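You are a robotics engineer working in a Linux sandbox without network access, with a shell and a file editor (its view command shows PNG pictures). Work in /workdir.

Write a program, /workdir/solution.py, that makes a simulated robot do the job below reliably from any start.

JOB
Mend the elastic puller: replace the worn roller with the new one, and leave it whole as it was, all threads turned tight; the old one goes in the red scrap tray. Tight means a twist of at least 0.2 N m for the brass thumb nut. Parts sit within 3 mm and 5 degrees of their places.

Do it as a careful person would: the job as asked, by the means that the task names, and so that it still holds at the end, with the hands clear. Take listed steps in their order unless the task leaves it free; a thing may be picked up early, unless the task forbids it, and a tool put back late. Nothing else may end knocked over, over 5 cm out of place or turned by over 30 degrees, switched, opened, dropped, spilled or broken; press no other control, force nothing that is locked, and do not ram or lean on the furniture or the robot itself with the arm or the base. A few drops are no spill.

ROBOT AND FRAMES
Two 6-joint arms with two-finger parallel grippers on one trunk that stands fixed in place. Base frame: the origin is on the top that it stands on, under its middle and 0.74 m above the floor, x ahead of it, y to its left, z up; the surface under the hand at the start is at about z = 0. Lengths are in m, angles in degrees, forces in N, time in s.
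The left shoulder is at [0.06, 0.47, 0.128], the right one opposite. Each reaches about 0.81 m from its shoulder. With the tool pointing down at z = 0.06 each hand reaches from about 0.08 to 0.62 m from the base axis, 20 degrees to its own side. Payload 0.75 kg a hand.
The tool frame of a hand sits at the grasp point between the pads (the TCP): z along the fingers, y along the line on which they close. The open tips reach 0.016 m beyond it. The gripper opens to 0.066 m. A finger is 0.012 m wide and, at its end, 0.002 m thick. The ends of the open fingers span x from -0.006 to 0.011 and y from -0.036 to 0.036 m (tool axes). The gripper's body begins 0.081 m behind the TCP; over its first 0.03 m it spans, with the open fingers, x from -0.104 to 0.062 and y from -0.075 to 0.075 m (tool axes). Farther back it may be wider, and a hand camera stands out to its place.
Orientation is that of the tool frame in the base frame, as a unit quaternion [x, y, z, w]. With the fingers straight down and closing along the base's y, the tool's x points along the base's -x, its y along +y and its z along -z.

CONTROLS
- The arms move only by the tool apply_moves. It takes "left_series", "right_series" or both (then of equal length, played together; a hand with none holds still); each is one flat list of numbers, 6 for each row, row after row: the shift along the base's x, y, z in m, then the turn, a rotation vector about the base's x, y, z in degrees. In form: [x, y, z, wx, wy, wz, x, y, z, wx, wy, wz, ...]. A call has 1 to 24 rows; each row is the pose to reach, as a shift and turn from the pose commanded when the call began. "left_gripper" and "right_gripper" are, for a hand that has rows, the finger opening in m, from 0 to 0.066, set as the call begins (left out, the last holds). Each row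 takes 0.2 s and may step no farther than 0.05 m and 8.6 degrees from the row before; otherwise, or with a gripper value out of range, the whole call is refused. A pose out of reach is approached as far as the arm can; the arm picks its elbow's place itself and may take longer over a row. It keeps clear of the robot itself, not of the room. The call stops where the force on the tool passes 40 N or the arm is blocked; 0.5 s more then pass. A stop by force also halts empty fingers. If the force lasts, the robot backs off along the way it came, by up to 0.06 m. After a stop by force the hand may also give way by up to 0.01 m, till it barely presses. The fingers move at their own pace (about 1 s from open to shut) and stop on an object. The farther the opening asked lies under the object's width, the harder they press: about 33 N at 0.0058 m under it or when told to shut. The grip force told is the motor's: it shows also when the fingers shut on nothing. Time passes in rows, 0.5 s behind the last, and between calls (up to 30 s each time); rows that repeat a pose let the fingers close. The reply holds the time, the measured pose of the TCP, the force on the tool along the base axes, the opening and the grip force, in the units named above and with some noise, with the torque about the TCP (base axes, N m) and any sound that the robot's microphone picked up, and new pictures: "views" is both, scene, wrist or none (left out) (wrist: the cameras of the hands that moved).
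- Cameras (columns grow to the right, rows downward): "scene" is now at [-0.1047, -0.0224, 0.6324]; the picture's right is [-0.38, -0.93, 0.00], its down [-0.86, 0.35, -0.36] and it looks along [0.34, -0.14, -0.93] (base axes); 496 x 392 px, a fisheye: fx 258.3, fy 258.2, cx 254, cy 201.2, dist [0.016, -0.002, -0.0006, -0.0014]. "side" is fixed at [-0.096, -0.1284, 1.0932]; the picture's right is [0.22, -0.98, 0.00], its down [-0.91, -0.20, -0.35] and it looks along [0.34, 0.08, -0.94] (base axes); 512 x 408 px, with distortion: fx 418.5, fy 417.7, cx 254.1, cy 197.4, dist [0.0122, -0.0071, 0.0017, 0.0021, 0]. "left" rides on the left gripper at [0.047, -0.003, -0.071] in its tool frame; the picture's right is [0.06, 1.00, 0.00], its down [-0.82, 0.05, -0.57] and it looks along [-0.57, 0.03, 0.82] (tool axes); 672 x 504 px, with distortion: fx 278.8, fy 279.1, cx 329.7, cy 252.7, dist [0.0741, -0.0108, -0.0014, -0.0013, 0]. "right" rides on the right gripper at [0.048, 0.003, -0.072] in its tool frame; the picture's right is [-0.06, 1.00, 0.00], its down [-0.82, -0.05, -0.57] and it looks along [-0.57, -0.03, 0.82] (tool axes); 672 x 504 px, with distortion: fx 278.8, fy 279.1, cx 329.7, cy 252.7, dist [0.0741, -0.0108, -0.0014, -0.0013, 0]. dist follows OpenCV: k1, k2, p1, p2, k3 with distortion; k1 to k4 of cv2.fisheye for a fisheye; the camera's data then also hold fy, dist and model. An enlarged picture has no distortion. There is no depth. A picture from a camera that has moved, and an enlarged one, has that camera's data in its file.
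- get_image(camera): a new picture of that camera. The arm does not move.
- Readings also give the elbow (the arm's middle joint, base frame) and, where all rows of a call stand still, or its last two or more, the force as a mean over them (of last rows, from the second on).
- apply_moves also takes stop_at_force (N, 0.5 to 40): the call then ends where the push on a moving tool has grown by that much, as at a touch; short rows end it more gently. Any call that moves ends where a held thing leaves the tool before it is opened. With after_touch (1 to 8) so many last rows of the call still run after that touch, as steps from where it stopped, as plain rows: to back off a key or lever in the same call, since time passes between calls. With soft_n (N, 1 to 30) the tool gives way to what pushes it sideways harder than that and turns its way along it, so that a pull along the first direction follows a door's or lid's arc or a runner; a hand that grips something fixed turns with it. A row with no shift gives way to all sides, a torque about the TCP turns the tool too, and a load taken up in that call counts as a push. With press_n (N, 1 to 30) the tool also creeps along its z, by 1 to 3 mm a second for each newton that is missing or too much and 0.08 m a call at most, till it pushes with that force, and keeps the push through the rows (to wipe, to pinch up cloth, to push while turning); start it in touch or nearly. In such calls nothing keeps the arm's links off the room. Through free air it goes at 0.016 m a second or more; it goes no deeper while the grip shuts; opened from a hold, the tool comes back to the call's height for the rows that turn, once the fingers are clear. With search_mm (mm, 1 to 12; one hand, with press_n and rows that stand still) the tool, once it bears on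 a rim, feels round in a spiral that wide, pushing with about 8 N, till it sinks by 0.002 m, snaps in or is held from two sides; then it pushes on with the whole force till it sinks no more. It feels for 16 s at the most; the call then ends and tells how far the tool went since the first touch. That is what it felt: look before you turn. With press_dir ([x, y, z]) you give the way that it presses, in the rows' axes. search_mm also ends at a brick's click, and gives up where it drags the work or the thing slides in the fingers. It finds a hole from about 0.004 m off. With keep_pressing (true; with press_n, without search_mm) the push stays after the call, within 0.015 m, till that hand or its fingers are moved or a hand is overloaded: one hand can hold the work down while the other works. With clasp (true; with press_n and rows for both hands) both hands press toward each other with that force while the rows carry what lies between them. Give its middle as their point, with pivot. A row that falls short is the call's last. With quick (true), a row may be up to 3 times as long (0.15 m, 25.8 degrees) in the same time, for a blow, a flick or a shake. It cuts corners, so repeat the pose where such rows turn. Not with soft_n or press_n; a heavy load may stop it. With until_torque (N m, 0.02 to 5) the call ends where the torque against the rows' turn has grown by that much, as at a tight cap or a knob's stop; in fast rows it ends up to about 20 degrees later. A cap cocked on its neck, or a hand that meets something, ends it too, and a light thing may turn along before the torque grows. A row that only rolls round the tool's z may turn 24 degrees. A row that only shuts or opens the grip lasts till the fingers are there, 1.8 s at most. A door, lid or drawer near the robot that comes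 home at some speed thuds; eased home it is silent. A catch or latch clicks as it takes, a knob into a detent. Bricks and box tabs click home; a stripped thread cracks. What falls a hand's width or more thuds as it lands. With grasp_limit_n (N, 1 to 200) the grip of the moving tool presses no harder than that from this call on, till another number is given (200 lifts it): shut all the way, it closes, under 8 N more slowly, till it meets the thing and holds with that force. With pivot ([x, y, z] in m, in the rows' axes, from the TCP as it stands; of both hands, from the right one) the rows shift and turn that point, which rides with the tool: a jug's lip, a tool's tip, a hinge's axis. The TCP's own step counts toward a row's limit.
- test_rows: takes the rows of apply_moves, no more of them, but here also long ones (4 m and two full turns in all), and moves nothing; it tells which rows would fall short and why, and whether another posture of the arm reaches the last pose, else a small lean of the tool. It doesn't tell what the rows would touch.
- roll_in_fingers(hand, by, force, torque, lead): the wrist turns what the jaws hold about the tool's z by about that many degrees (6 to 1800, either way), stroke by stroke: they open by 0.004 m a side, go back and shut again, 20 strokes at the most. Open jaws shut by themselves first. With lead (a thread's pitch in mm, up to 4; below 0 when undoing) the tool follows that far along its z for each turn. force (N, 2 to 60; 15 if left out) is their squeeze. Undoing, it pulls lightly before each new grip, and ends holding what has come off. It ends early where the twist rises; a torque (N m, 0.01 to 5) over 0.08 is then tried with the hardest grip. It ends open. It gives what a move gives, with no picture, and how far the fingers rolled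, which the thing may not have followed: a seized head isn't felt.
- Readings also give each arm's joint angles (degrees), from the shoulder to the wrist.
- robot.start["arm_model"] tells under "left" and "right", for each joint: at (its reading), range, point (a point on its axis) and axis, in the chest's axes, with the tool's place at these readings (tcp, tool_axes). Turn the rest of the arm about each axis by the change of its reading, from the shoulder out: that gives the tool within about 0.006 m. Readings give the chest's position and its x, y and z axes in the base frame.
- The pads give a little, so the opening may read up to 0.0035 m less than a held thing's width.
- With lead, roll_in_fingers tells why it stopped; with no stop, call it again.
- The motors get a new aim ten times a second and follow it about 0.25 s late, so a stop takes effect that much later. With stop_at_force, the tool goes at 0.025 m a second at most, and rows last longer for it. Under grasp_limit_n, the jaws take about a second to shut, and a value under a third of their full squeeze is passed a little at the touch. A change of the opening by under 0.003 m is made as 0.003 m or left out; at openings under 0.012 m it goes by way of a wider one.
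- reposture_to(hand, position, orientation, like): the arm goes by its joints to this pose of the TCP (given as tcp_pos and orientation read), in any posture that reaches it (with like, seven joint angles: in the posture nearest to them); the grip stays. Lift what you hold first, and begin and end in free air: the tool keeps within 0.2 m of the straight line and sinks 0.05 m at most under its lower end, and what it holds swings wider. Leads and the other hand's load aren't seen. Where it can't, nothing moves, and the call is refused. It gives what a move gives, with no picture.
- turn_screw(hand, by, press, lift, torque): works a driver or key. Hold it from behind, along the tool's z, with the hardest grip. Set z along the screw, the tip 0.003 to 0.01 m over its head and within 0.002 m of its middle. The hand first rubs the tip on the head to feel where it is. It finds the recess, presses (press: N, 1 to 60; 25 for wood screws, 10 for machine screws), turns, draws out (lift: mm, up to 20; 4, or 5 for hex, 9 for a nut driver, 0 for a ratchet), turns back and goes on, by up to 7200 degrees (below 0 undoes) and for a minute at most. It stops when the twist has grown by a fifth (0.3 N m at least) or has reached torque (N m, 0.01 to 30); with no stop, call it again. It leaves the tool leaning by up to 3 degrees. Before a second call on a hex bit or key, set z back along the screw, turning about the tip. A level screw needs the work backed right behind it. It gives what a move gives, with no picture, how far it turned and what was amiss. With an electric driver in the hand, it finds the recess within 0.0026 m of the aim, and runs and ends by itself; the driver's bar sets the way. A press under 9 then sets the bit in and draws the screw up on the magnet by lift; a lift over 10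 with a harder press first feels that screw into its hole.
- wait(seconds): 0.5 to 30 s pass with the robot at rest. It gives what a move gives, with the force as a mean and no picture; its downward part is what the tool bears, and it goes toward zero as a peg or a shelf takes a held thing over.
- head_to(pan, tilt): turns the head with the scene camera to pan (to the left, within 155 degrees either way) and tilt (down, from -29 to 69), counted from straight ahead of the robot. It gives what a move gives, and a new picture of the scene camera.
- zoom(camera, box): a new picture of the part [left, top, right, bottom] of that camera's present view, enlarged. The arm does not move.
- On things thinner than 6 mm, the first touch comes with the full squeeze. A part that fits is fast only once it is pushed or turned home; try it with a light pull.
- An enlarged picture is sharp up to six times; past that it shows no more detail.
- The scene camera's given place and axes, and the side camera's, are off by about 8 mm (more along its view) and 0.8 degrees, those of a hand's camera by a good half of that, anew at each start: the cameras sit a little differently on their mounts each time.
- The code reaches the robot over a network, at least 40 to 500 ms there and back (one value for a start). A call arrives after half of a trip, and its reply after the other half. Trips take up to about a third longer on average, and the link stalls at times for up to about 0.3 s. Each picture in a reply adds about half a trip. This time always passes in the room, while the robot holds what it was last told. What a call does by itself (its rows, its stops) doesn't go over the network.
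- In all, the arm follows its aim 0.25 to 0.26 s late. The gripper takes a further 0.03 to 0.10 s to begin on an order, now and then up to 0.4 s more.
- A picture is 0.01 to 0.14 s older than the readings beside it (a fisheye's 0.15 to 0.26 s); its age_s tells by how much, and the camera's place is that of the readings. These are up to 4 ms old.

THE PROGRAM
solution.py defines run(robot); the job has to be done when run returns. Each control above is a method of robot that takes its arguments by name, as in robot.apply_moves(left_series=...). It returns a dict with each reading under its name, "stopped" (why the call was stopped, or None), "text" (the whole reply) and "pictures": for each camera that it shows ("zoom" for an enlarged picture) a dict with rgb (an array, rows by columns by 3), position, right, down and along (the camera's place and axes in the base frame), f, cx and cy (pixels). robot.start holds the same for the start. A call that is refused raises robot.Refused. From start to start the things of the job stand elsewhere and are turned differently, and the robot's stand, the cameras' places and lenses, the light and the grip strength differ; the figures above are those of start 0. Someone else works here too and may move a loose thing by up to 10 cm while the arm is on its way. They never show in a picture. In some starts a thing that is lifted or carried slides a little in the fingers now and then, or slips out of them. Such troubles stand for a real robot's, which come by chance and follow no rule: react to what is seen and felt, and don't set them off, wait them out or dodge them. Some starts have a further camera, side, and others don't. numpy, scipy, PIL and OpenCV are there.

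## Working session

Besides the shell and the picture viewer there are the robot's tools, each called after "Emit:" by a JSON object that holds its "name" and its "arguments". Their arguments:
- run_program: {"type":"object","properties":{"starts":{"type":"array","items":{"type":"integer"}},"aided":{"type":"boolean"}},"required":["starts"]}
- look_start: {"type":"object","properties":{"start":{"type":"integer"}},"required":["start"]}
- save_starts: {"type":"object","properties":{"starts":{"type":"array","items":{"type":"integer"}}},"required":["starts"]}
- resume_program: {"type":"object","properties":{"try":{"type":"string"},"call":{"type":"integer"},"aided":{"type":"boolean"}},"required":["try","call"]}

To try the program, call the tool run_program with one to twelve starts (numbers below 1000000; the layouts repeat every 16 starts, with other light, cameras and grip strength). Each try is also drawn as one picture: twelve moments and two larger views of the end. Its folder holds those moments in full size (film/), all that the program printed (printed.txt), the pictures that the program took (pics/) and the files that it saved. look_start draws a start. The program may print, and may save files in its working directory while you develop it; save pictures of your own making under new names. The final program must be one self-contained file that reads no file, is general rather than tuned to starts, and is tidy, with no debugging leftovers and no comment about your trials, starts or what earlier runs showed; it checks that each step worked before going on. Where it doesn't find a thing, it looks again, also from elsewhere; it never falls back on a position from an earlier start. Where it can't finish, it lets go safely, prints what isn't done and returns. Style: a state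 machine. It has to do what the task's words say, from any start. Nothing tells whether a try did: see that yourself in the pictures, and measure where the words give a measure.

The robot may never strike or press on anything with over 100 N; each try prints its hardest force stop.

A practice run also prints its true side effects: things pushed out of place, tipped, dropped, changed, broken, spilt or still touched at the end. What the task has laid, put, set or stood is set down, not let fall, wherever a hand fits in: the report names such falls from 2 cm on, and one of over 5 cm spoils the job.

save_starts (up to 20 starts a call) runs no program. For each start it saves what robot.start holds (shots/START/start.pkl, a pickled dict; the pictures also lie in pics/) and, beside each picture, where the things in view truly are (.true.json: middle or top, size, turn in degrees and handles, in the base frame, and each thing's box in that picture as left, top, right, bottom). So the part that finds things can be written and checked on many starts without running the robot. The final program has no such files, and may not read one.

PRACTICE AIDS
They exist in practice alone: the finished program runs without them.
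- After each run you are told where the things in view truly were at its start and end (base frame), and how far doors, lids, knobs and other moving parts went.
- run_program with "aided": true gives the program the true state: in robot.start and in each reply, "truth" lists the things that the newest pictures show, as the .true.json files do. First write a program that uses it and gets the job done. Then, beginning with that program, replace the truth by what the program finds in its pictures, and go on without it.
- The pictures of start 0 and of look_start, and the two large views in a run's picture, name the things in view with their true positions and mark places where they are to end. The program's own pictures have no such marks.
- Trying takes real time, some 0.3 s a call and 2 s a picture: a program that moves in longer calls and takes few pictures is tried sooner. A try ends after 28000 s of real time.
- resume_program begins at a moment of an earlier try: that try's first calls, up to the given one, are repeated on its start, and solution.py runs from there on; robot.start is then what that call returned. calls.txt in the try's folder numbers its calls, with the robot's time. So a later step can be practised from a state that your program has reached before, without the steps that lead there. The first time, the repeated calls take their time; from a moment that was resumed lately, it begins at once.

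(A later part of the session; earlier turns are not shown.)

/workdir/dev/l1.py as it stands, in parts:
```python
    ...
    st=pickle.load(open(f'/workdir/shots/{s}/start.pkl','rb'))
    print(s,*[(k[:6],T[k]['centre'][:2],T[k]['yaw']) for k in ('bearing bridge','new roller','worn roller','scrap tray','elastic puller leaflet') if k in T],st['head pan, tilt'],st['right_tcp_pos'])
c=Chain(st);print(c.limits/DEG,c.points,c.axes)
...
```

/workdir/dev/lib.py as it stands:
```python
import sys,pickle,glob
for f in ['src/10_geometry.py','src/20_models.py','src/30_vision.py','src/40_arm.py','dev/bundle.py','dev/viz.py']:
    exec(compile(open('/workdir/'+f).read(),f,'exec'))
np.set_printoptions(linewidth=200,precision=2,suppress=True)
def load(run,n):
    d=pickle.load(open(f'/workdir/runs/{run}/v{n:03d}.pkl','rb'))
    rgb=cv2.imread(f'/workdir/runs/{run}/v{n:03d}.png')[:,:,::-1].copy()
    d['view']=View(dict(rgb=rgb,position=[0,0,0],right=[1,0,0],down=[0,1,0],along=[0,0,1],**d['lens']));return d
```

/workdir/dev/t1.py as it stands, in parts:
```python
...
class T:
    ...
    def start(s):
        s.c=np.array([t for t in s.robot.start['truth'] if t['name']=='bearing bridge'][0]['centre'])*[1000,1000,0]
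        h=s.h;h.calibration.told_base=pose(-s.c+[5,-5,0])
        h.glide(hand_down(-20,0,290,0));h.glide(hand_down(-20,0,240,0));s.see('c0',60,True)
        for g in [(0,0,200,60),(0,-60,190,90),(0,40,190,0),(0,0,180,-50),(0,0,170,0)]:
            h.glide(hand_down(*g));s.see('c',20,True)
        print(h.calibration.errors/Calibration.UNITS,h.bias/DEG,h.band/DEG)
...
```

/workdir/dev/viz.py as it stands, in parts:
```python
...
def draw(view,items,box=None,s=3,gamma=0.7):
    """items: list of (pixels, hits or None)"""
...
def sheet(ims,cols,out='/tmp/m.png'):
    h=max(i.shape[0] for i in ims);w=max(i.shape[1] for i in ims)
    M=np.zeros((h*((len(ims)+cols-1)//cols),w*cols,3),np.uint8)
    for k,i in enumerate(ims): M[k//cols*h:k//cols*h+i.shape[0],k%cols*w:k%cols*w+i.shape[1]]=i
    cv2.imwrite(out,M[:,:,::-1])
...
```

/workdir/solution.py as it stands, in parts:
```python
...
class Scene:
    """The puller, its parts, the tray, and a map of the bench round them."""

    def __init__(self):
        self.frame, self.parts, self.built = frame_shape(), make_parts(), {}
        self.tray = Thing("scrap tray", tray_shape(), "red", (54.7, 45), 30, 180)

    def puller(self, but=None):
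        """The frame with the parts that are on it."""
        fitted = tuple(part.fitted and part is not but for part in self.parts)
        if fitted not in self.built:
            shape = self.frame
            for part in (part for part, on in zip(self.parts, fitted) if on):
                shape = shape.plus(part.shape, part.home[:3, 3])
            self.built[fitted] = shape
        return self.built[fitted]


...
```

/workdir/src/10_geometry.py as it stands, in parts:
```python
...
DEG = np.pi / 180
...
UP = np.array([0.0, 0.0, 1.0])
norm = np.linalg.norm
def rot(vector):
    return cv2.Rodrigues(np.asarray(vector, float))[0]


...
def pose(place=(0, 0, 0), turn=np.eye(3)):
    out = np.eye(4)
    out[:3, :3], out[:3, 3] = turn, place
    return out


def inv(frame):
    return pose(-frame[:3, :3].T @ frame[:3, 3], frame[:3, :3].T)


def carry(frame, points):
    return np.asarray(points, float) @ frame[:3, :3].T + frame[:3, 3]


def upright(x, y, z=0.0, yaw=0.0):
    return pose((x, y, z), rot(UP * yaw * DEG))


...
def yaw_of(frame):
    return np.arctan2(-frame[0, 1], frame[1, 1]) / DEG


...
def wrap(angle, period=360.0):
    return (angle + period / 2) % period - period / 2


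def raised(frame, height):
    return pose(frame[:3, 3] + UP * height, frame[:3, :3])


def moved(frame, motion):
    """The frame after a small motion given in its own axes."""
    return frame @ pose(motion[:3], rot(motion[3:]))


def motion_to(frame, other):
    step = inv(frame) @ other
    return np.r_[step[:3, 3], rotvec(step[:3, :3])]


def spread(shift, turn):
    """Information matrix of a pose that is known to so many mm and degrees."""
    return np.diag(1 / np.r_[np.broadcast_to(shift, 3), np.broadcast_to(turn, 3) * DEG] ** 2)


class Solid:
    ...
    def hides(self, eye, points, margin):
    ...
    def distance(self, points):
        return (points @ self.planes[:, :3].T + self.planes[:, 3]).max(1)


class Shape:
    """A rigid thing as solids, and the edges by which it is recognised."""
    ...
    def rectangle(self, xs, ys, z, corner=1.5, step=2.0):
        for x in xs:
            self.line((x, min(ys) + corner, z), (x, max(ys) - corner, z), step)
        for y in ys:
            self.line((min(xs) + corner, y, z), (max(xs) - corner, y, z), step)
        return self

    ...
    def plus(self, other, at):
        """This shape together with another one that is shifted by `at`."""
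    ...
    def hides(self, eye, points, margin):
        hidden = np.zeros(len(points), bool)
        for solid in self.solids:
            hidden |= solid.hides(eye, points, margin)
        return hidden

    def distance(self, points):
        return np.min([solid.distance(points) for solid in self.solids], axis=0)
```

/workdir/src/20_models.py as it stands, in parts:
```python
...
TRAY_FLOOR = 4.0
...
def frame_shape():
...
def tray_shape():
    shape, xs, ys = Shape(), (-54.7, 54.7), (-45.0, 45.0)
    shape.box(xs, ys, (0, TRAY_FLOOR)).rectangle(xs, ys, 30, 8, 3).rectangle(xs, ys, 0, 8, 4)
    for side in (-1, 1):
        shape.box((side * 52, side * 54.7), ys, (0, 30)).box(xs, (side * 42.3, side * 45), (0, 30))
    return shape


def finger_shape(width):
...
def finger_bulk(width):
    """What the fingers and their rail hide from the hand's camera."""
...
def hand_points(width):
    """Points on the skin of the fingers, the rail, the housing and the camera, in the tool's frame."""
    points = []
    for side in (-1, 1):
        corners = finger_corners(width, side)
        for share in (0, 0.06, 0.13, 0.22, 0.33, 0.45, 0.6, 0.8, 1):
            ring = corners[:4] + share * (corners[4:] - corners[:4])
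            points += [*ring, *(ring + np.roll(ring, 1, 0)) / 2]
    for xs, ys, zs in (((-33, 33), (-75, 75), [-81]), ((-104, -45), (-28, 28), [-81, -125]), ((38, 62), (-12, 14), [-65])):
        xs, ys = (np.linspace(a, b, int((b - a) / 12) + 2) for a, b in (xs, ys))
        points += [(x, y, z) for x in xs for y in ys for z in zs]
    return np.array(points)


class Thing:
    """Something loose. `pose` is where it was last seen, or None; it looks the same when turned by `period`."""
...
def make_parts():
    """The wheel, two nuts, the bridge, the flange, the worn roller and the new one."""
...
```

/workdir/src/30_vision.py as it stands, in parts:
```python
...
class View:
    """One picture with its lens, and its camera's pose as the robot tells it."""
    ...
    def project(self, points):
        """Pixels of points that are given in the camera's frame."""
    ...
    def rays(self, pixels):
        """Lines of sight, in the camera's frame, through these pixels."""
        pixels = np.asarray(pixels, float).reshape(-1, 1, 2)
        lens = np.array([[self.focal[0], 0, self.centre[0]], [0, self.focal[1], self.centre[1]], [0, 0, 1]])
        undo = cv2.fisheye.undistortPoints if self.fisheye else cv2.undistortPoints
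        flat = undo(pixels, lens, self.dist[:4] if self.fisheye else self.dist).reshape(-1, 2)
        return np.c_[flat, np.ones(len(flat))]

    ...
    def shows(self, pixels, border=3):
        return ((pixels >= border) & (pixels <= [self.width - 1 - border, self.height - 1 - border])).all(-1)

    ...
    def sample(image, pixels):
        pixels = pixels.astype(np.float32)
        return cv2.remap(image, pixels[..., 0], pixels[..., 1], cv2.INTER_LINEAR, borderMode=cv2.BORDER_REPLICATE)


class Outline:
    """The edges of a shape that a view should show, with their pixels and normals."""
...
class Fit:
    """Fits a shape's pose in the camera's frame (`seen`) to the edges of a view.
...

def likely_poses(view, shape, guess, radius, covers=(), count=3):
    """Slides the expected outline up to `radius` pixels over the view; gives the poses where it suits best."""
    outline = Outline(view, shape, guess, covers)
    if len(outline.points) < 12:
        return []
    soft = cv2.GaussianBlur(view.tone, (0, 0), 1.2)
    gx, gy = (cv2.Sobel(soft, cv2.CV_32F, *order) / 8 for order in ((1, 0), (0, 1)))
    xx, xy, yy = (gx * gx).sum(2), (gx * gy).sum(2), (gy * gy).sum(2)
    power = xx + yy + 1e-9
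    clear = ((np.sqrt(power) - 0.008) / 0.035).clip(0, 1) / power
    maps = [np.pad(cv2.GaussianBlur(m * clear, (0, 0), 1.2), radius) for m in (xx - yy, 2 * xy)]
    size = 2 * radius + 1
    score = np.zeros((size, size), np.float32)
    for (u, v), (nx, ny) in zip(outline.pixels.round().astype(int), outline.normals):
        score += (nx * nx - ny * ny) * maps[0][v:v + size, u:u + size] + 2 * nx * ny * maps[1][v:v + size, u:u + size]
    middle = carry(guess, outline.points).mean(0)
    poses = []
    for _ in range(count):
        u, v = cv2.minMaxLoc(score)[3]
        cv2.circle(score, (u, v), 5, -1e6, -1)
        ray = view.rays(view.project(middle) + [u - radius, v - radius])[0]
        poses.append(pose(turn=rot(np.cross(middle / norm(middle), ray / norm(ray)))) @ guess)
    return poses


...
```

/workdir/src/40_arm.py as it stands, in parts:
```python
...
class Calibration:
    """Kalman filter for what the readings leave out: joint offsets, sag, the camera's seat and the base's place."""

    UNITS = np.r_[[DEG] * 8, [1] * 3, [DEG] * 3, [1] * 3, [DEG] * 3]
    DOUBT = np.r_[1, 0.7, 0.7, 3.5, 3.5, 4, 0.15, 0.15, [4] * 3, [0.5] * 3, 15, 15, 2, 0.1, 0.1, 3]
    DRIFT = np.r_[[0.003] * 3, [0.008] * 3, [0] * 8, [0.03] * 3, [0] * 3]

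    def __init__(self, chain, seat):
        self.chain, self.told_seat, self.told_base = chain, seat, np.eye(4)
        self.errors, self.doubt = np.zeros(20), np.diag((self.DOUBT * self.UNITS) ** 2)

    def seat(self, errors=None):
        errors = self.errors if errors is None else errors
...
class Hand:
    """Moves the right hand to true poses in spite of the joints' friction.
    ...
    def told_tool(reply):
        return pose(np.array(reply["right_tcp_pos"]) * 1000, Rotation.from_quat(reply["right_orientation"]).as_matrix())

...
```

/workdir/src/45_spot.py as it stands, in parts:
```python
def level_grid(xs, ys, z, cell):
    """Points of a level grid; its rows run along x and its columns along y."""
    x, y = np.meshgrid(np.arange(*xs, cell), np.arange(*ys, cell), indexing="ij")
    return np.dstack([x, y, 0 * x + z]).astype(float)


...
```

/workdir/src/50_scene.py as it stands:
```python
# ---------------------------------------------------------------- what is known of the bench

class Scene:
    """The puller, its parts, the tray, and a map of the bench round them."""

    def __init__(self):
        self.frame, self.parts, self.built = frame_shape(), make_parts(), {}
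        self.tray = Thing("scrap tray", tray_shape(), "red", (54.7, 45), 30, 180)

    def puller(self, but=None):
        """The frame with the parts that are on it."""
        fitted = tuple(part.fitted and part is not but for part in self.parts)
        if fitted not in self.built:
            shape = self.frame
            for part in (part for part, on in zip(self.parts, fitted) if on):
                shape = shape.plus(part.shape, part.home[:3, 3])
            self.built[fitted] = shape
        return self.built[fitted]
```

View /tmp/m.png

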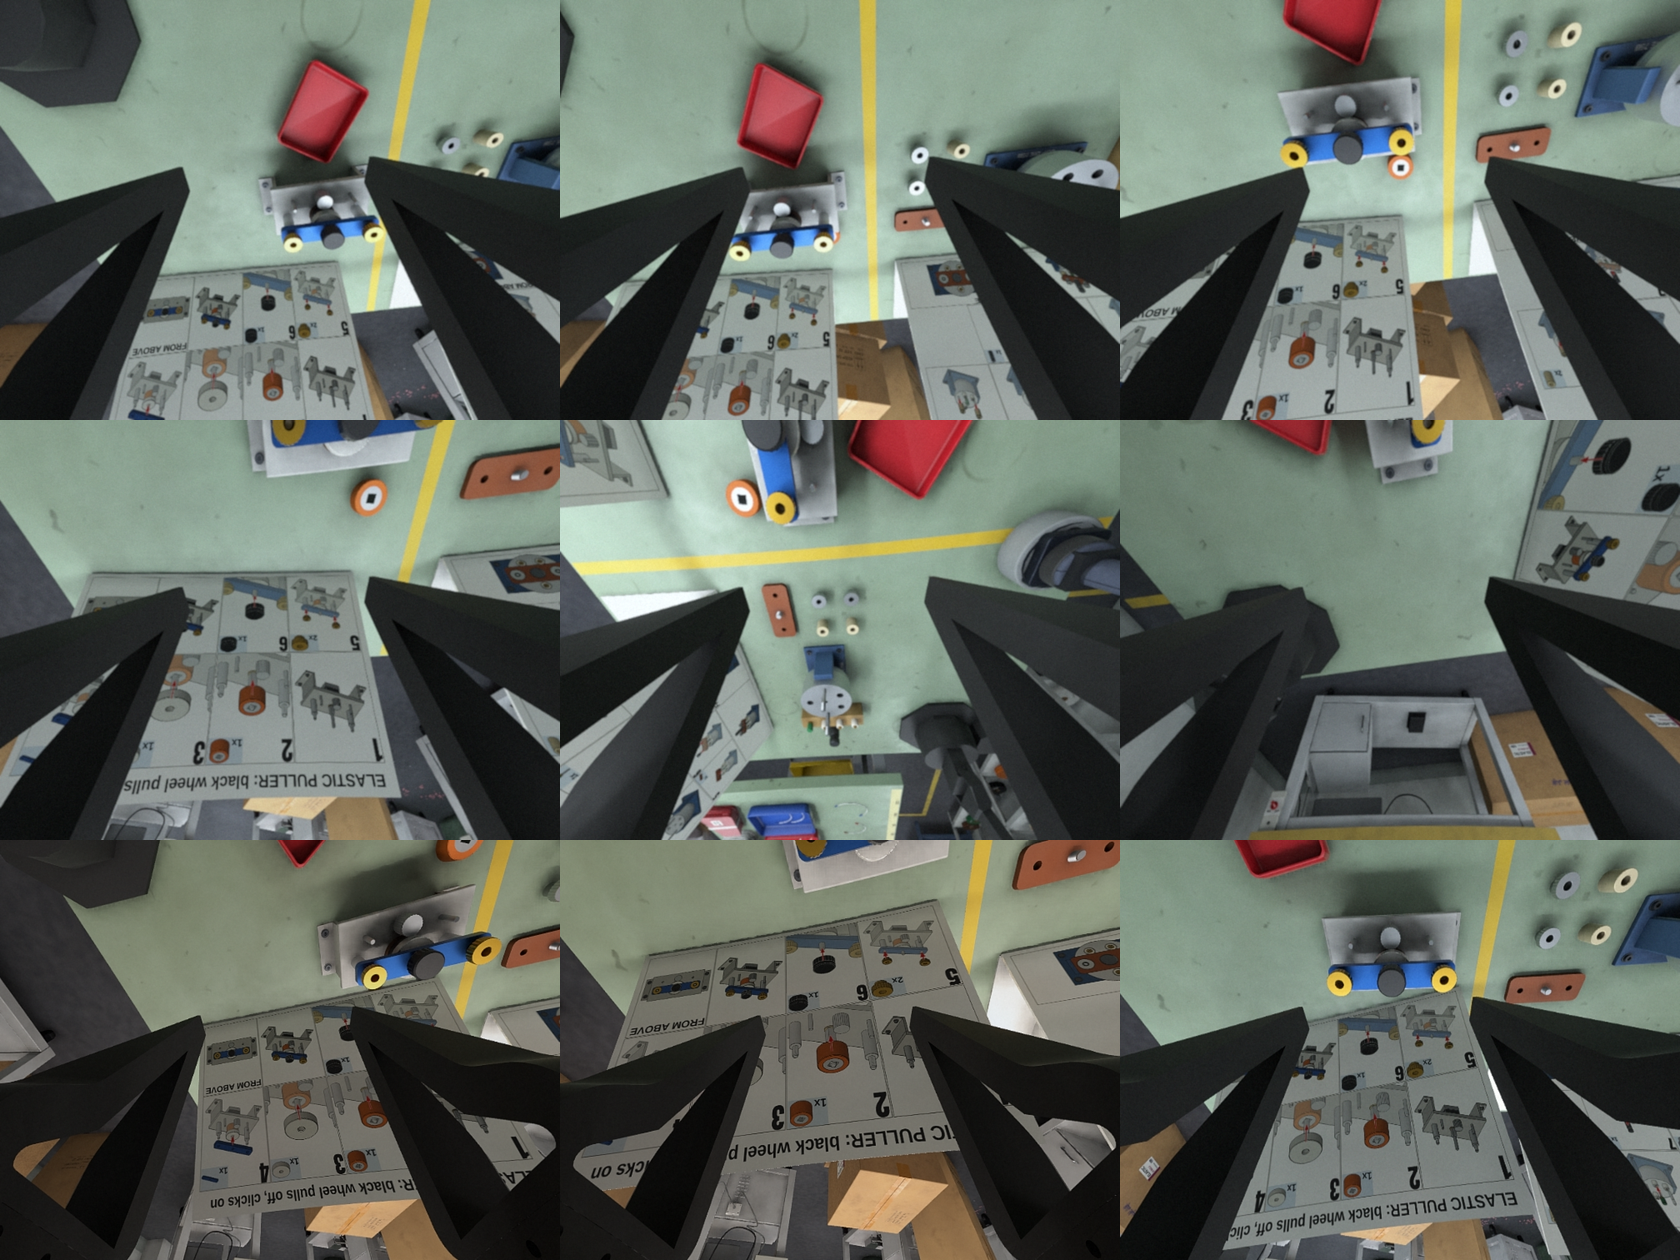

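```bash
cd /workdir; cat > dev/f1.py <<'EOF'
exec(open('/workdir/dev/lib.py').read());exec(open('/workdir/src/50_scene.py').read())
ims=[];sc=Scene()
for s in (2,4,13,1):
    d=load(f'015_start{s}',1);v=d['view'];st=pickle.load(open(f'shots/{s}/start.pkl','rb'))
    seat=inv(Hand.told_tool(st))@View(st['pictures']['right']).told
    o=Outline(v,finger_shape(d['width']),inv(seat));o2=Outline(v,finger_shape(d['width']),inv(d['seat']));o3=Outline(v,sc.puller(),inv(d['tool']@d['seat']))
    print(s,d['width'],seat[:3,3],d['seat'][:3,3],v.focal,v.centre)
    ims.append(draw(v,[(o.pixels,None),(o2.pixels,np.zeros(999)),(o3.pixels[::2],np.ones(9999))],None,1))
sheet(ims,2)
EOF
python3 dev/f1.py
```

```text
2 66.0 [ 47.84   3.03 -71.27] [ 47.84   3.03 -71.27] [278.8 279.1] [329.7 252.7]
4 66.0 [ 47.4    2.93 -71.37] [ 41.33   2.73 -73.05] [278.8 279.1] [329.7 252.7]
13 66.0 [ 47.54   3.38 -71.39] [ 48.77  -3.33 -67.1 ] [278.8 279.1] [329.7 252.7]
1 66.0 [ 47.75   2.43 -71.27] [ 42.07   4.11 -75.06] [278.8 279.1] [329.7 252.7]
```

View /tmp/m.png

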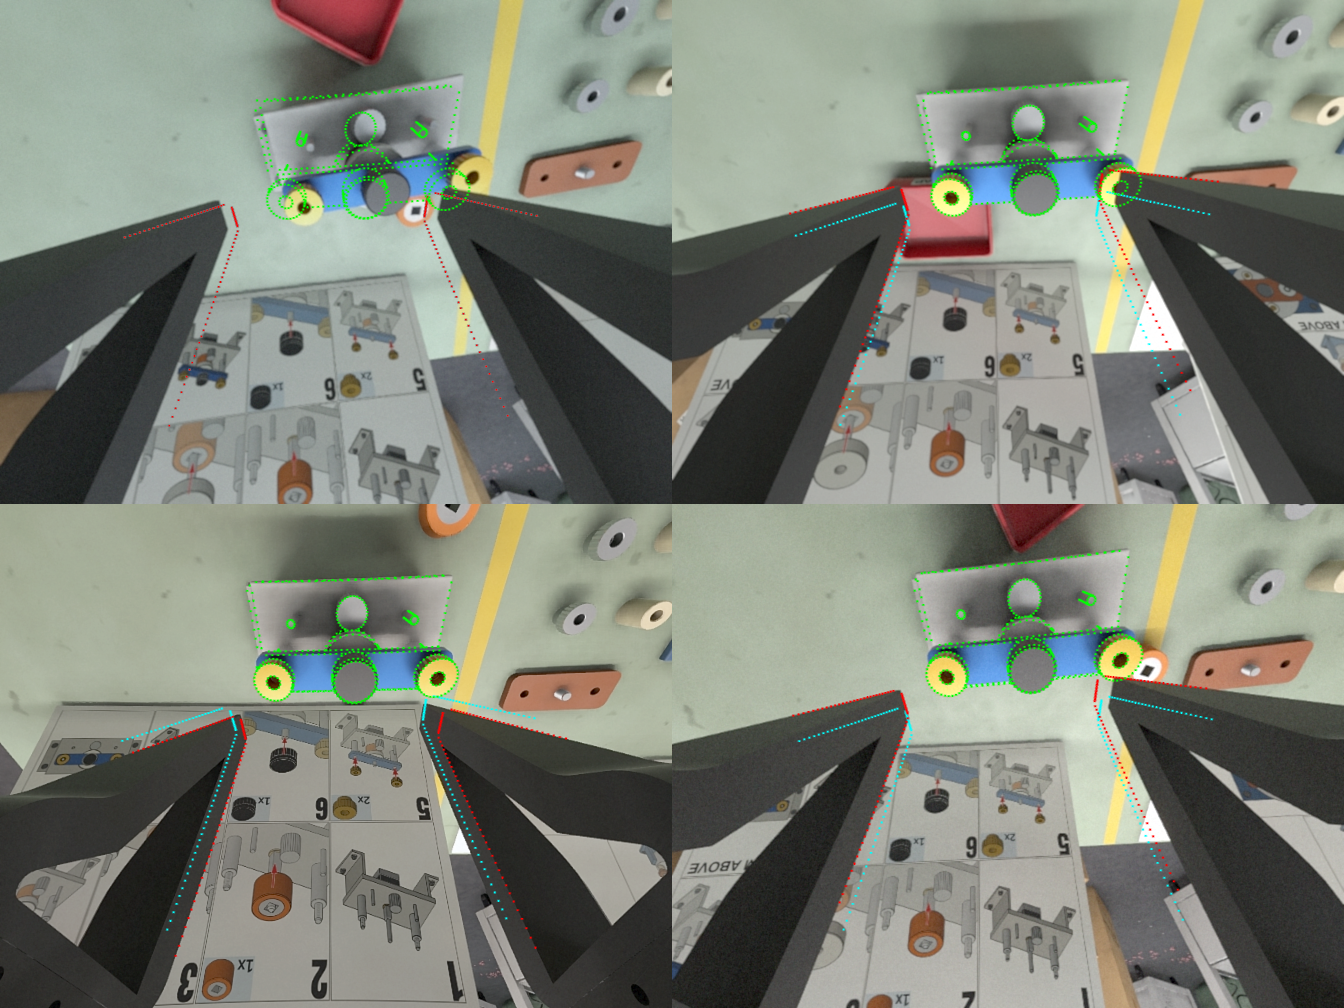

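```bash
cd /workdir; python3 - <<'EOF'
s=open('src/30_vision.py').read()
old=s[s.index('def likely_poses'):]
new='''def likely_poses(view, shape, guesses, radius, covers, count):
    """Slides the expected outlines up to `radius` pixels over the view; gives the poses where they suit best."""
    soft = cv2.GaussianBlur(view.tone, (0, 0), 1.2)
    gx, gy = (cv2.Sobel(soft, cv2.CV_32F, *order) / 8 for order in ((1, 0), (0, 1)))
    xx, xy, yy = (gx * gx).sum(2), (gx * gy).sum(2), (gy * gy).sum(2)
    power = xx + yy + 1e-9
    clear = ((np.sqrt(power) - 0.008) / 0.035).clip(0, 1) / power
    maps = [np.pad(cv2.GaussianBlur(m * clear, (0, 0), 1.2), radius) for m in (xx - yy, 2 * xy)]
    size, ranked = 2 * radius + 1, []
    for guess in guesses:
        outline = Outline(view, shape, guess, covers)
        if len(outline.points) < 12:
            continue
        score = np.zeros((size, size), np.float32)
        for (u, v), (nx, ny) in zip(outline.pixels.round().astype(int), outline.normals):
            score += (nx * nx - ny * ny) * maps[0][v:v + size, u:u + size] + 2 * nx * ny * maps[1][v:v + size, u:u + size]
        middle = carry(guess, outline.points).mean(0)
        for _ in range(count):
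            _, merit, _, (u, v) = cv2.minMaxLoc(score)
            cv2.circle(score, (u, v), 5, -1e6, -1)
            ray = view.rays(view.project(middle) + [u - radius, v - radius])[0]
            ranked.append((merit, pose(turn=rot(np.cross(middle / norm(middle), ray / norm(ray)))) @ guess))
    return [seen for _, seen in sorted(ranked, key=lambda pair: -pair[0])[:count]]


def search(view, shape, guess, prior, radius, covers=(), count=3, motions=(np.zeros(6),)):
    """The best fit of a shape whose place in the view is known only to `radius` pixels and one of these motions."""
    begins = likely_poses(view, shape, [moved(guess, motion) for motion in motions], radius, covers, count)
    fits = [Fit(view, shape, guess, prior, covers, (9, 6, 4, 2.5, 1.5), begin) for begin in begins or [guess]]
    return max(fits, key=lambda fit: fit.count)


def spins(angles):
    return [np.r_[0, 0, 0, 0, 0, angle * DEG] for angle in angles]


def strongest_shift(view, shape, guess, reach, step):
    """The pose, shifted by up to `reach` mm along each axis, at which a shape's outline has the most contrast."""
    outline, soft = Outline(view, shape, guess), cv2.GaussianBlur(view.tone.mean(2), (0, 0), 1.5)
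    steps = np.arange(-reach, reach + 0.1, step)
    shifts = np.array(np.meshgrid(steps, steps, steps)).reshape(3, -1).T
    points = carry(guess, outline.points) + shifts[:, None]
    pixels = view.project(points.reshape(-1, 3)).reshape(len(shifts), -1, 2)
    contrast = view.sample(soft, pixels + 2.5 * outline.normals) - view.sample(soft, pixels - 2.5 * outline.normals)
    merit = sum(np.abs(contrast[:, outline.numbers == number].mean(1)) for number in set(outline.numbers))
    return pose(shifts[merit.argmax()]) @ guess


'''
s=s.replace(old,new)
open('src/30_vision.py','w').write(s)
EOF
cat > dev/f2.py <<'EOF'
exec(open('/workdir/dev/lib.py').read());exec(open('/workdir/src/50_scene.py').read())
import time
sc=Scene()
for s in range(16):
    st=pickle.load(open(f'shots/{s}/start.pkl','rb'));seat=inv(Hand.told_tool(st))@View(st['pictures']['right']).told
    vs=[View(st['pictures']['right'])]
    if s in (1,2,4,5,8,9,11,13,14,15): vs+=[load(f'015_start{s}',n)['view'] for n in (1,2,6)]
    out=[]
    for v in vs:
        t=time.time();b=strongest_shift(v,finger_shape(66),inv(seat),15,1.25);f=Fit(v,finger_shape(66),inv(seat),spread(8,1),(),(5,3,2,1.5),b)
        out.append('%.2f %s'%(f.share,inv(f.seen)[:3,3].round(1)))
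    print(s,*out,round(time.time()-t,1))
d=load('015_start2',1);g=inv(d['tool']@d['seat'])
f=search(d['view'],sc.puller(),g,spread(40,8),70,[(finger_bulk(66),inv(d['seat']),1.5)],4,spins(range(-15,16,3)));print(f.share,f.count,motion_to(g,f.seen)/[1,1,1,DEG,DEG,DEG])
EOF
python3 dev/f2.py
```

```text
0 0.99 [ 48.5   5.9 -72.3] 0.3
1 0.99 [ 40.4   2.  -68.3] 0.98 [ 40.4   1.9 -68.3] 0.98 [ 40.4   1.9 -68.3] 0.97 [ 40.4   1.9 -68.3] 0.1
2 0.99 [ 42.    2.  -61.7] 0.99 [ 42.    2.  -61.7] 0.99 [ 42.1   1.9 -61.7] 0.97 [ 42.    1.8 -61.7] 0.1
3 0.99 [ 46.1   6.3 -74. ] 0.2
4 0.98 [ 39.5  -0.  -65.8] 0.95 [ 39.4   0.3 -65.8] 0.99 [ 39.4   0.3 -65.8] 0.96 [ 39.4   0.3 -65.9] 0.1
5 0.98 [ 41.9   4.8 -71.3] 0.98 [ 41.9   4.9 -71.3] 0.97 [ 41.9   5.  -71.3] 0.96 [ 41.9   5.  -71.4] 0.1
6 0.99 [ 47.7   1.2 -72.4] 0.1
7 0.97 [ 42.8   1.2 -68.4] 0.1
8 0.99 [ 44.5   5.4 -69.5] 0.99 [ 44.5   5.5 -69.4] 0.99 [ 44.5   5.5 -69.5] 1.00 [ 44.5   5.5 -69.4] 0.1
9 0.98 [ 47.1   4.  -71.4] 1.00 [ 47.1   4.  -71.3] 0.98 [ 47.2   4.1 -71.3] 0.99 [ 47.2   4.1 -71.3] 0.1
10 0.92 [ 47.5  -0.7 -70.9] 0.1
11 0.95 [ 49.6  -1.4 -78.9] 0.98 [ 49.6  -1.4 -78.9] 0.99 [ 49.6  -1.3 -78.9] 0.97 [ 49.8  -1.7 -78.9] 0.1
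12 0.99 [ 50.5   1.8 -76. ] 0.1
13 0.96 [ 52.4   2.4 -77.2] 1.00 [ 52.4   2.4 -77.2] 1.00 [ 52.4   2.5 -77.2] 0.99 [ 52.4   2.3 -77.2] 0.1
14 0.95 [ 49.6   3.  -78.4] 0.98 [ 49.4   3.2 -78.3] 0.99 [ 49.5   3.3 -78.3] 0.96 [ 49.6   3.3 -78.2] 0.1
15 0.96 [ 40.9   5.3 -65.8] 0.97 [ 40.9   5.3 -65.7] 0.98 [ 40.9   5.3 -65.8] 0.97 [ 40.9   5.3 -65.8] 0.1
0.7636823 761.39124 [ 3.5   2.48  5.58 -4.52 -3.18  5.17]
```

```bash
cd /workdir; sed -i 's/\[4\] \* 3, \[0.5\] \* 3, 15, 15, 2/[6] * 3, [0.6] * 3, 15, 15, 2/' src/40_arm.py
cat > dev/b1.py <<'EOF'
exec(open('/workdir/dev/lib.py').read());exec(open('/workdir/src/45_spot.py').read());exec(open('/workdir/src/50_scene.py').read())
sc=Scene();ims=[]
for s,n in ((2,9),(13,7),(8,9),(5,9),(9,7),(14,9),(15,8),(4,11)):
    d=load(f'015_start{s}',n);v=d['view'];cam=d['tool']@d['seat']
    P=level_grid((-200,40),(-200,100),0,8).reshape(-1,3);px=v.project(carry(inv(cam),P));ok=v.shows(px)&(px[:,1]<180)
    bench=np.median(v.sample(v.smooth,px[ok][None])[0],0)
    l=np.log(cv2.GaussianBlur(v.smooth,(0,0),1.2)+10)-np.log(bench+10)
    a,b,li=l[...,0]-l[...,1],l[...,2]-l[...,1],l[...,1]
    im=np.dstack([128+a*900,128+b*900,128+li*150]).clip(0,255).astype(np.uint8)
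    print(s,bench)
    ims+= [cv2.resize(np.hstack([v.rgb[:340]]+[np.dstack([im[:340,:,k]]*3) for k in range(2)]),None,fx=.45,fy=.45,interpolation=cv2.INTER_AREA)]
sheet(ims,2)
EOF
python3 dev/b1.py
```

```text
2 [134.64 144.09 138.09]
13 [111.01 114.97  97.45]
8 [106.8  116.36 109.38]
5 [150.51 146.92 136.98]
9 [175.3  174.29 139.52]
14 [ 97.44 101.12  96.5 ]
15 [146.44 123.84 100.15]
4 [104.88 109.81 102.52]
```

View /tmp/m.png

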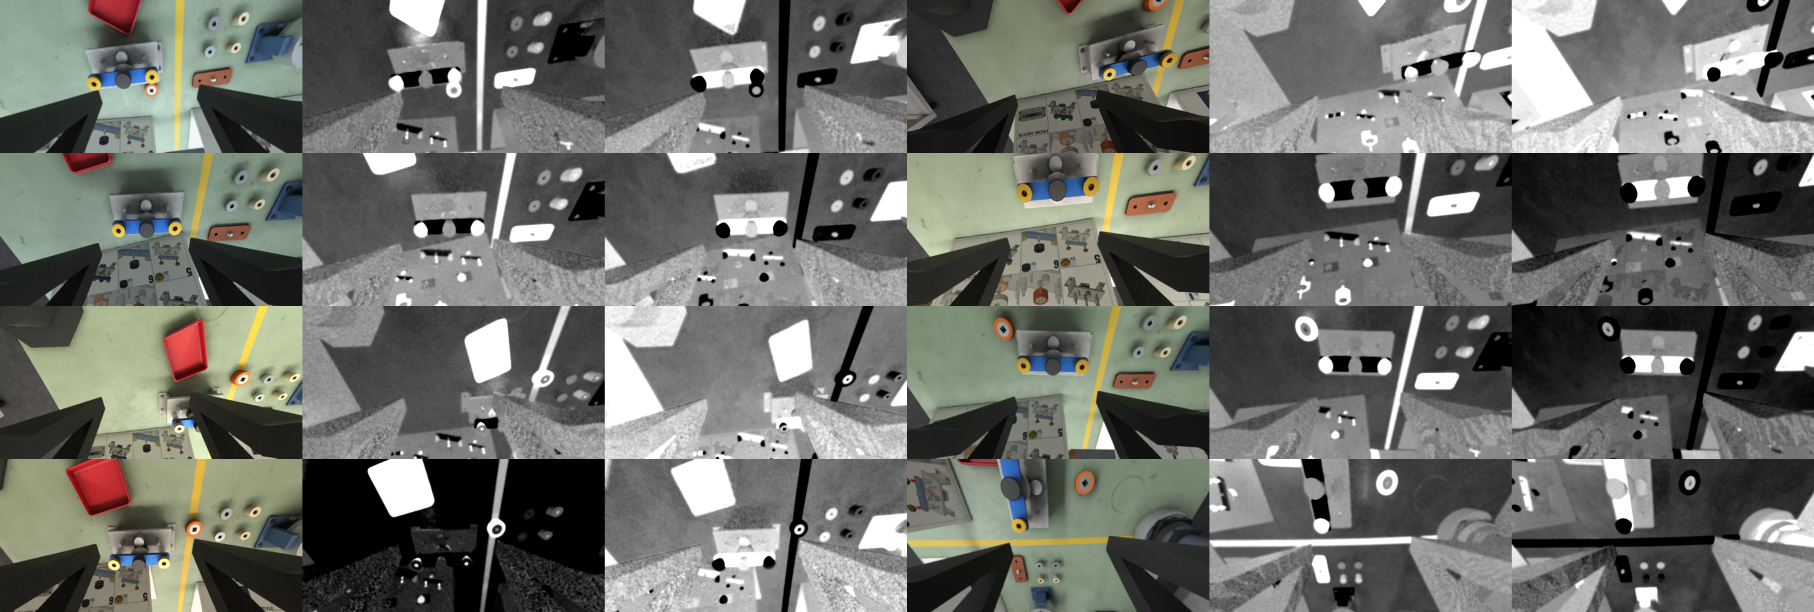

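```bash
cd /workdir; rm src/45_spot.py; cat > src/50_scene.py <<'EOF'
# ---------------------------------------------------------------- finding things by their colour

HUES = {"red": (5, 24, 0.35), "orange": (-45, 18, 0.4), "brown": (-35, 25, 0.2), "yellow": (-82, 18, 0.4),
        "blue": (140, 35, 0.3)}
BENCH_TO_GREY = np.array([0.10, 0.125, 0.0])


def tints(view):
    """For each pixel the logarithms of red over green, of blue over green, and of green."""
    levels = np.log(cv2.GaussianBlur(view.smooth, (0, 0), 0.8) + 10)
    return np.dstack([levels[..., 0] - levels[..., 1], levels[..., 2] - levels[..., 1], levels[..., 1]])


def bench_tint(views):
    """The commonest greenish tint in the part of these views that the fingers leave free."""
    samples = np.vstack([tints(view)[:view.height // 3:3, ::3].reshape(-1, 3) for view in views])
    green = (-samples[:, :2].mean(1)).clip(0.01, 0.15)
    counts, reds, blues = np.histogram2d(*samples[:, :2].T, 120, [(-0.6, 0.6)] * 2, weights=green ** 2)
    red, blue = np.unravel_index(cv2.GaussianBlur(counts, (0, 0), 1.5).argmax(), counts.shape)
    return np.median(samples[norm(samples[:, :2] - [reds[red], blues[blue]], axis=1) < 0.04], axis=0)


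def coloured(tint, colour):
    """Which of these tints, taken relative to the bench's, are of a colour."""
    if colour == "bench":
        return (tint[..., :2].mean(-1) < 0.04) & (np.abs(tint[..., 0] - tint[..., 1]) < 0.16) & (tint[..., 2] > -1.3)
    red, blue, light = np.moveaxis(tint - BENCH_TO_GREY, -1, 0)
    strength = np.hypot(red, blue)
    if colour == "white":
        return (strength < 0.1) & (light > -0.4)
    if colour == "black":
        return (strength < 0.16) & (red + blue > -0.12) & (light < -0.3)
    hue, leeway, least = HUES[colour]
    return (np.abs(wrap(np.arctan2(blue, red) / DEG - hue)) < leeway) & (strength > least)


def level_grid(xs, ys, z, cell):
    """Points of a level grid; its rows run along x and its columns along y."""
    x, y = np.meshgrid(np.arange(*xs, cell), np.arange(*ys, cell), indexing="ij")
    return np.dstack([x, y, 0 * x + z]).astype(float)


def within(points, half):
    """Which points lie over a disc or, where `half` has two sizes, over a rectangle."""
    if half[0] == half[1]:
        return norm(points[..., :2], axis=-1) <= half[0]
    return (np.abs(points[..., :2]) <= half).all(-1)


def footprint(half, yaw, cell, size):
    span = (-size * cell, size * cell + 0.1)
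    return within(level_grid(span, span, 0, cell) @ rot(UP * yaw * DEG), half).astype(np.float32)


def likely_places(mask, cell, half, count):
    """Where a mask fills a footprint and not its surroundings: a list of (merit, row, column, yaw)."""
    half, merits = np.array(half, float), []
    size, yaws = int((norm(half) + 19) / cell), [0] if half[0] == half[1] else range(-90, 90, 6)
    for yaw in yaws:
        inner = footprint(half, yaw, cell, size)
        outer = footprint(half + 13, yaw, cell, size) - footprint(half + 5, yaw, cell, size)
        kernel = inner / inner.sum() - 0.6 * outer / outer.sum()
        merits.append(cv2.filter2D(mask.astype(np.float32), -1, kernel, borderType=cv2.BORDER_CONSTANT))
    best, turn, places = np.max(merits, 0), np.argmax(merits, 0), []
    for _ in range(count):
        _, merit, _, (column, row) = cv2.minMaxLoc(best)
        places.append((merit, row, column, yaws[turn[row, column]]))
        cv2.circle(best, (column, row), int(half.max() / cell) + 2, -1, -1)
    return places


def puller_guesses(view, puller):
    """Poses in the base frame where a view from the head shows something like the puller, the likeliest first."""
    grid = level_grid((60, 600), (-500, 300), 113, 3)
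    pixels = view.project(carry(inv(view.told), grid.reshape(-1, 3))).reshape(*grid.shape[:2], 2)
    colours = view.sample(view.smooth, pixels) + 20
    blue = ((np.log(colours[..., 2] / colours[..., 0]) - 0.3) / 0.5).clip(0, 1) * view.shows(pixels)
    fits = [search(view, puller, inv(view.told) @ upright(*grid[row, column, :2], 0, yaw + flip), spread([15, 15, 8], [1, 1, 6]), 6)
            for merit, row, column, yaw in likely_places(blue, 3, (13, 45), 3) if merit > 0.15 for flip in (0, 180)]
    places = [view.told @ fit.seen for fit in sorted(fits, key=lambda fit: -fit.share) if fit.share > 0.5]
    return [upright(*place[:2, 3], 0, yaw_of(place)) for place in places]


# ---------------------------------------------------------------- what is known of the bench

class Scene:
    """The puller, its parts, the tray, and a map of the bench round them.

    Its views are those of the hand's camera, with their `camera` pose in the world and the hand's `covers`.
    """

    CELL, XS, YS = 3.0, (-420, 330), (-450, 360)
    GAP = 28.0

    def __init__(self):
        self.frame, self.parts, self.built = frame_shape(), make_parts(), {}
        self.tray = Thing("scrap tray", tray_shape(), "red", (54.7, 45), 30, 180)
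        self.grid = level_grid(self.XS, self.YS, 0, self.CELL)
        self.bare, self.heights = np.zeros(self.grid.shape[:2], bool), np.zeros(self.grid.shape[:2])
        self.robot, self.tint = Shape(), None

    def puller(self, but=None):
        """The frame with the parts that are on it."""
        fitted = tuple(part.fitted and part is not but for part in self.parts)
        if fitted not in self.built:
            shape = self.frame
            for part in (part for part, on in zip(self.parts, fitted) if on):
                shape = shape.plus(part.shape, part.home[:3, 3])
            self.built[fitted] = shape
        return self.built[fitted]

    def loose(self, but=None):
        """The things that lie about at known places."""
        things = [self.tray] + [part for part in self.parts if not part.fitted]
        return [thing for thing in things if thing.pose is not None and thing is not but]

    def covers(self, view, but):
        world = inv(view.camera)
        others = [(thing.shape, world @ thing.pose, 0.0) for thing in self.loose(but)]
        return view.covers + [(self.puller(but), world, 0.0)] + others

    def in_tray(self, place, margin=0.0):
        return self.tray.pose is not None and within(carry(inv(self.tray.pose), place[:3, 3]), self.tray.half - margin)

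    def footprints(self, margin, but=None):
        taken = within(self.grid - [-9, 0, 0], np.array([43, 94]) + margin)
        for thing in self.loose(but):
            taken |= within(carry(inv(thing.pose), self.grid), thing.half + margin)
        return taken

    def tints_at(self, view, z):
        """A view's tints, relative to the bench's, laid out on the map at height z; and where they count."""
        small = self.grid[::2, ::2].reshape(-1, 3) + UP * z
        ahead = carry(inv(view.camera), small)
        open_ = view.shows(view.project(ahead)) & (ahead[:, 2] > 0.55 * norm(ahead, axis=1))
        for cover, where, margin in view.covers + [(self.puller(), inv(view.camera), 1.0)]:
            back = inv(where)
            open_[open_] = ~cover.hides(back[:3, 3], carry(back, ahead[open_]), margin)
        open_ = open_.reshape(self.grid[::2, ::2].shape[:2]).repeat(2, 0).repeat(2, 1)
        pixels = view.project(carry(inv(view.camera), self.grid.reshape(-1, 3) + UP * z))
        return view.sample(tints(view), pixels.reshape(*open_.shape, 2)) - self.tint, open_

    def chart(self, views):
        """Maps where the bench is bare. Tape counts as bare."""
        self.tint = bench_tint(views) if self.tint is None else self.tint
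        self.bare[:] = False
        for view in views:
            tint, open_ = self.tints_at(view, 0)
            flat = (open_ & (coloured(tint, "bench") | coloured(tint, "yellow"))).astype(np.uint8)
            flat = cv2.morphologyEx(cv2.medianBlur(flat, 3), cv2.MORPH_CLOSE, np.ones((3, 3)))
            self.bare |= cv2.morphologyEx(flat, cv2.MORPH_OPEN, np.ones((5, 5))) > 0
        count, labels, sizes, _ = cv2.connectedComponentsWithStats((self.bare | self.footprints(10)).astype(np.uint8))
        self.bare &= sizes[labels, cv2.CC_STAT_AREA] > 1000

    def raise_heights(self):
        """What is neither bare nor known is taken to rise steeply from its rim, as a leaning leaflet does."""
        strange = ~(self.bare | self.footprints(14))
        depth = cv2.distanceTransform(strange.astype(np.uint8), cv2.DIST_L2, 3) * self.CELL
        self.heights = (2.0 * depth).clip(0, 270)

    def cell_of(self, points):
        index = ((points[..., :2] - [self.XS[0], self.YS[0]]) / self.CELL).round().astype(int)
        return tuple(np.moveaxis(index.clip(0, np.array(self.bare.shape) - 1), -1, 0))

    def clearance(self, points, but=None):
        """How near these points come to anything but the bench."""
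        gaps = [self.puller(but).distance(points).min(), self.robot.distance(points).min()]
        gaps += [thing.shape.distance(carry(inv(thing.pose), points)).min() for thing in self.loose(but)]
        heights = self.heights[self.cell_of(points)]
        return min(*gaps, np.where(heights > 12, 0.45 * (points[:, 2] - heights), 99).min())

    def locate(self, thing, view, guess, shift, radius, tilt=0.7, spin=2.0):
        """Fits a thing near a guessed pose; gives its pose in the world and the fit."""
        seen, prior = inv(view.camera) @ guess, spread(shift, [tilt, tilt, spin])
        turns = np.arange(-spin, spin + 0.1, 6) if thing.period and spin > 5 else [0]
        fit = search(view, thing.shape, seen, prior, radius, self.covers(view, thing), 3, spins(turns))
        return view.camera @ fit.seen, fit

    def sightings(self, thing, view):
        """Places where a view shows a thing standing on the bench or in the tray: a list of (merit, pose)."""
        tint, open_ = self.tints_at(view, thing.height * (0.6 if thing is self.tray else 0.9))
        near_bench = cv2.distanceTransform((~self.bare).astype(np.uint8), cv2.DIST_L2, 3) * self.CELL < 60
        found = []
        for merit, row, column, yaw in likely_places(coloured(tint, thing.colour) & open_ & near_bench, self.CELL, thing.half, 3):
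            guess = upright(*self.grid[row, column, :2], 0, yaw)
            if merit < 0.25:
                break
            if thing is not self.tray and self.in_tray(guess):
                guess = raised(guess, TRAY_FLOOR)
            place, fit = self.locate(thing, view, guess, (8, 8, 0.7), 8, spin=45 if thing.period == 90 else 6)
            if fit.share > 0.55 and fit.count > 30:
                found.append((fit.share * fit.count ** 0.25 * merit ** 0.5, upright(*place[:2, 3], guess[2, 3], yaw_of(place))))
        return found

    def parking_places(self, part):
        """Poses at which a part would stand free on the bench, the nearest to the puller first."""
        taken = (~self.bare | self.footprints(0, part)).astype(np.float32)
        size, places = int((norm(part.half) + 1.5 * self.GAP) / self.CELL), []
        for yaw in (0, 90) if part.period == 180 else (0,):
            kernel = footprint(part.half + self.GAP, yaw, self.CELL, size)
            free = cv2.filter2D(taken, -1, kernel, borderType=cv2.BORDER_REPLICATE) < 3
            places += [(x, y, yaw) for x, y, _ in self.grid[::4, ::4][free[::4, ::4]]]
        places.sort(key=lambda place: np.hypot(*place[:2]) + 1.5 * max(place[0] + 20, 0) + 1.5 * max(place[1] - 40, 0))
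        return [upright(x, y, 0, yaw) for x, y, yaw in places]


EOF
python3 - <<'EOF'
s=open('/workdir/dev/lib.py').read()
s=s.replace("'src/40_arm.py',","'src/40_arm.py','src/50_scene.py',")
open('/workdir/dev/lib.py','w').write(s)
s=open('/workdir/src/20_models.py').read()
s=s.replace("int((b - a) / 12) + 2","int((b - a) / 10) + 2")
open('/workdir/src/20_models.py','w').write(s)
EOF
cat > dev/b2.py <<'EOF'
exec(open('/workdir/dev/lib.py').read())
import time
ims=[]
for s in (1,2,4,5,8,9,11,13,14,15):
    sc=Scene();vs=[];t=time.time()
    for n in (7,8,9,10,11):
        d=load(f'015_start{s}',n);v=d['view'];v.camera=d['tool']@d['seat']
        b=strongest_shift(v,finger_shape(66),inv(d['seat']),15,1.5)
        v.covers=[(finger_bulk(66),b,1.5)];vs.append(v)
    t=time.time();sc.chart(vs);out=[]
    for th in [sc.tray]+sc.parts[::-1]:
        if th.name=='left thumb nut': continue
        F=sorted([f for v in vs for f in sc.sightings(th,v)],key=lambda f:-f[0])
        if F and th in (sc.tray,sc.parts[-1]): th.pose=F[0][1]
        if F: out.append(th.name[:6]+str([(round(float(m),1),*[int(x) for x in (inv(d['base'])@p)[:2,3]],int(yaw_of(p))) for m,p in F[:3]]))
    sc.raise_heights();print(s,*out,round(time.time()-t,1))
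    im=np.dstack([sc.heights*.9,sc.bare*120,sc.footprints(0)*255]).astype(np.uint8)
    for p in sc.parts[:5]:
        P=sc.parking_places(p);p.fitted=False;p.pose=P[0];im[within(carry(inv(p.pose),sc.grid),p.half)]=255
    ims.append(cv2.resize(im[::-1,::-1],None,fx=1.3,fy=1.3))
sheet(ims,5)
EOF
python3 dev/b2.py
```

```text
1 scrap [(2.7, 178, -94, 26), (2.3, 178, -95, 26), (2.2, 177, -95, 27)] new ro[(2.7, 351, 15, -15), (2.6, 351, 15, -15), (2.5, 351, 15, -18)] worn r[(2.7, 351, 15, -27), (2.5, 351, 15, -8)] hand w[(1.4, 481, -121, 0)] 9.5
2 scrap [(3.0, 208, -124, -28), (2.7, 205, -124, -27), (1.9, 191, -137, -30)] new ro[(2.6, 392, -72, -8)] flange[(1.9, 456, -63, 0)] 10.6
4 scrap [(1.9, 421, -221, 0)] new ro[(2.5, 230, -118, 37), (2.5, 230, -118, -60), (2.4, 229, -118, 38)] worn r[(2.5, 230, -118, 48), (2.5, 229, -118, 23), (2.4, 230, -118, 40)] hand w[(1.8, 559, -333, 0), (1.6, 526, -177, 0)] 11.8
5 scrap [(1.5, 124, -142, -71), (1.2, 125, -144, -72)] new ro[(3.0, 216, 35, 37), (2.7, 216, 36, 38), (2.6, 216, 36, 37)] worn r[(2.8, 216, 35, 36), (2.7, 216, 35, 37)] hand w[(1.3, 428, -66, 0), (0.9, 410, -205, 0)] 11.0
8 scrap [(1.6, 199, -240, 11)] new ro[(2.7, 182, -8, 14), (2.6, 182, -8, 18), (2.5, 182, -8, 16)] worn r[(2.8, 182, -8, 17), (2.7, 182, -8, 13), (2.6, 182, -8, 17)] 13.1
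9 scrap [(2.3, 198, -129, 17), (2.0, 200, -131, 18), (1.9, 198, -127, 18)] new ro[(3.1, 273, 33, -9), (2.6, 272, 33, -6)] worn r[(2.9, 272, 33, -14), (2.8, 273, 33, 0), (2.6, 272, 33, -27)] right [(1.3, 253, 22, 0)] hand w[(1.4, 500, -158, 0)] 11.9
11 new ro[(2.7, 223, -34, -24), (2.7, 223, -31, -18), (2.5, 224, -32, -32)] worn r[(2.8, 223, -34, 56), (2.6, 224, -32, -16), (2.4, 224, -31, 0)] 9.8
13 new ro[(2.8, 134, -17, -22), (2.6, 134, -16, -24)] worn r[(2.1, 134, -17, -18)] hand w[(1.7, 406, -308, 0), (1.6, 393, -240, 0)] 8.4
14 scrap [(2.3, 152, -207, 17), (2.3, 151, -204, 18)] new ro[(2.7, 267, -233, -50), (2.6, 267, -234, 34), (2.5, 268, -234, 31)] worn r[(2.8, 267, -234, 32), (2.6, 267, -233, 21), (2.5, 268, -234, 7)] hand w[(1.4, 484, -162, 0)] 9.2
15 scrap [(2.5, 163, -189, -77), (2.3, 163, -188, -77)] new ro[(3.0, 263, 31, 0), (2.7, 263, 32, -3), (2.6, 263, 31, 1)] worn r[(2.8, 263, 31, -1), (2.6, 263, 31, -5), (1.5, 263, 31, -7)] hand w[(1.8, 598, -86, 0), (1.8, 598, -86, 0)] 8.6
```

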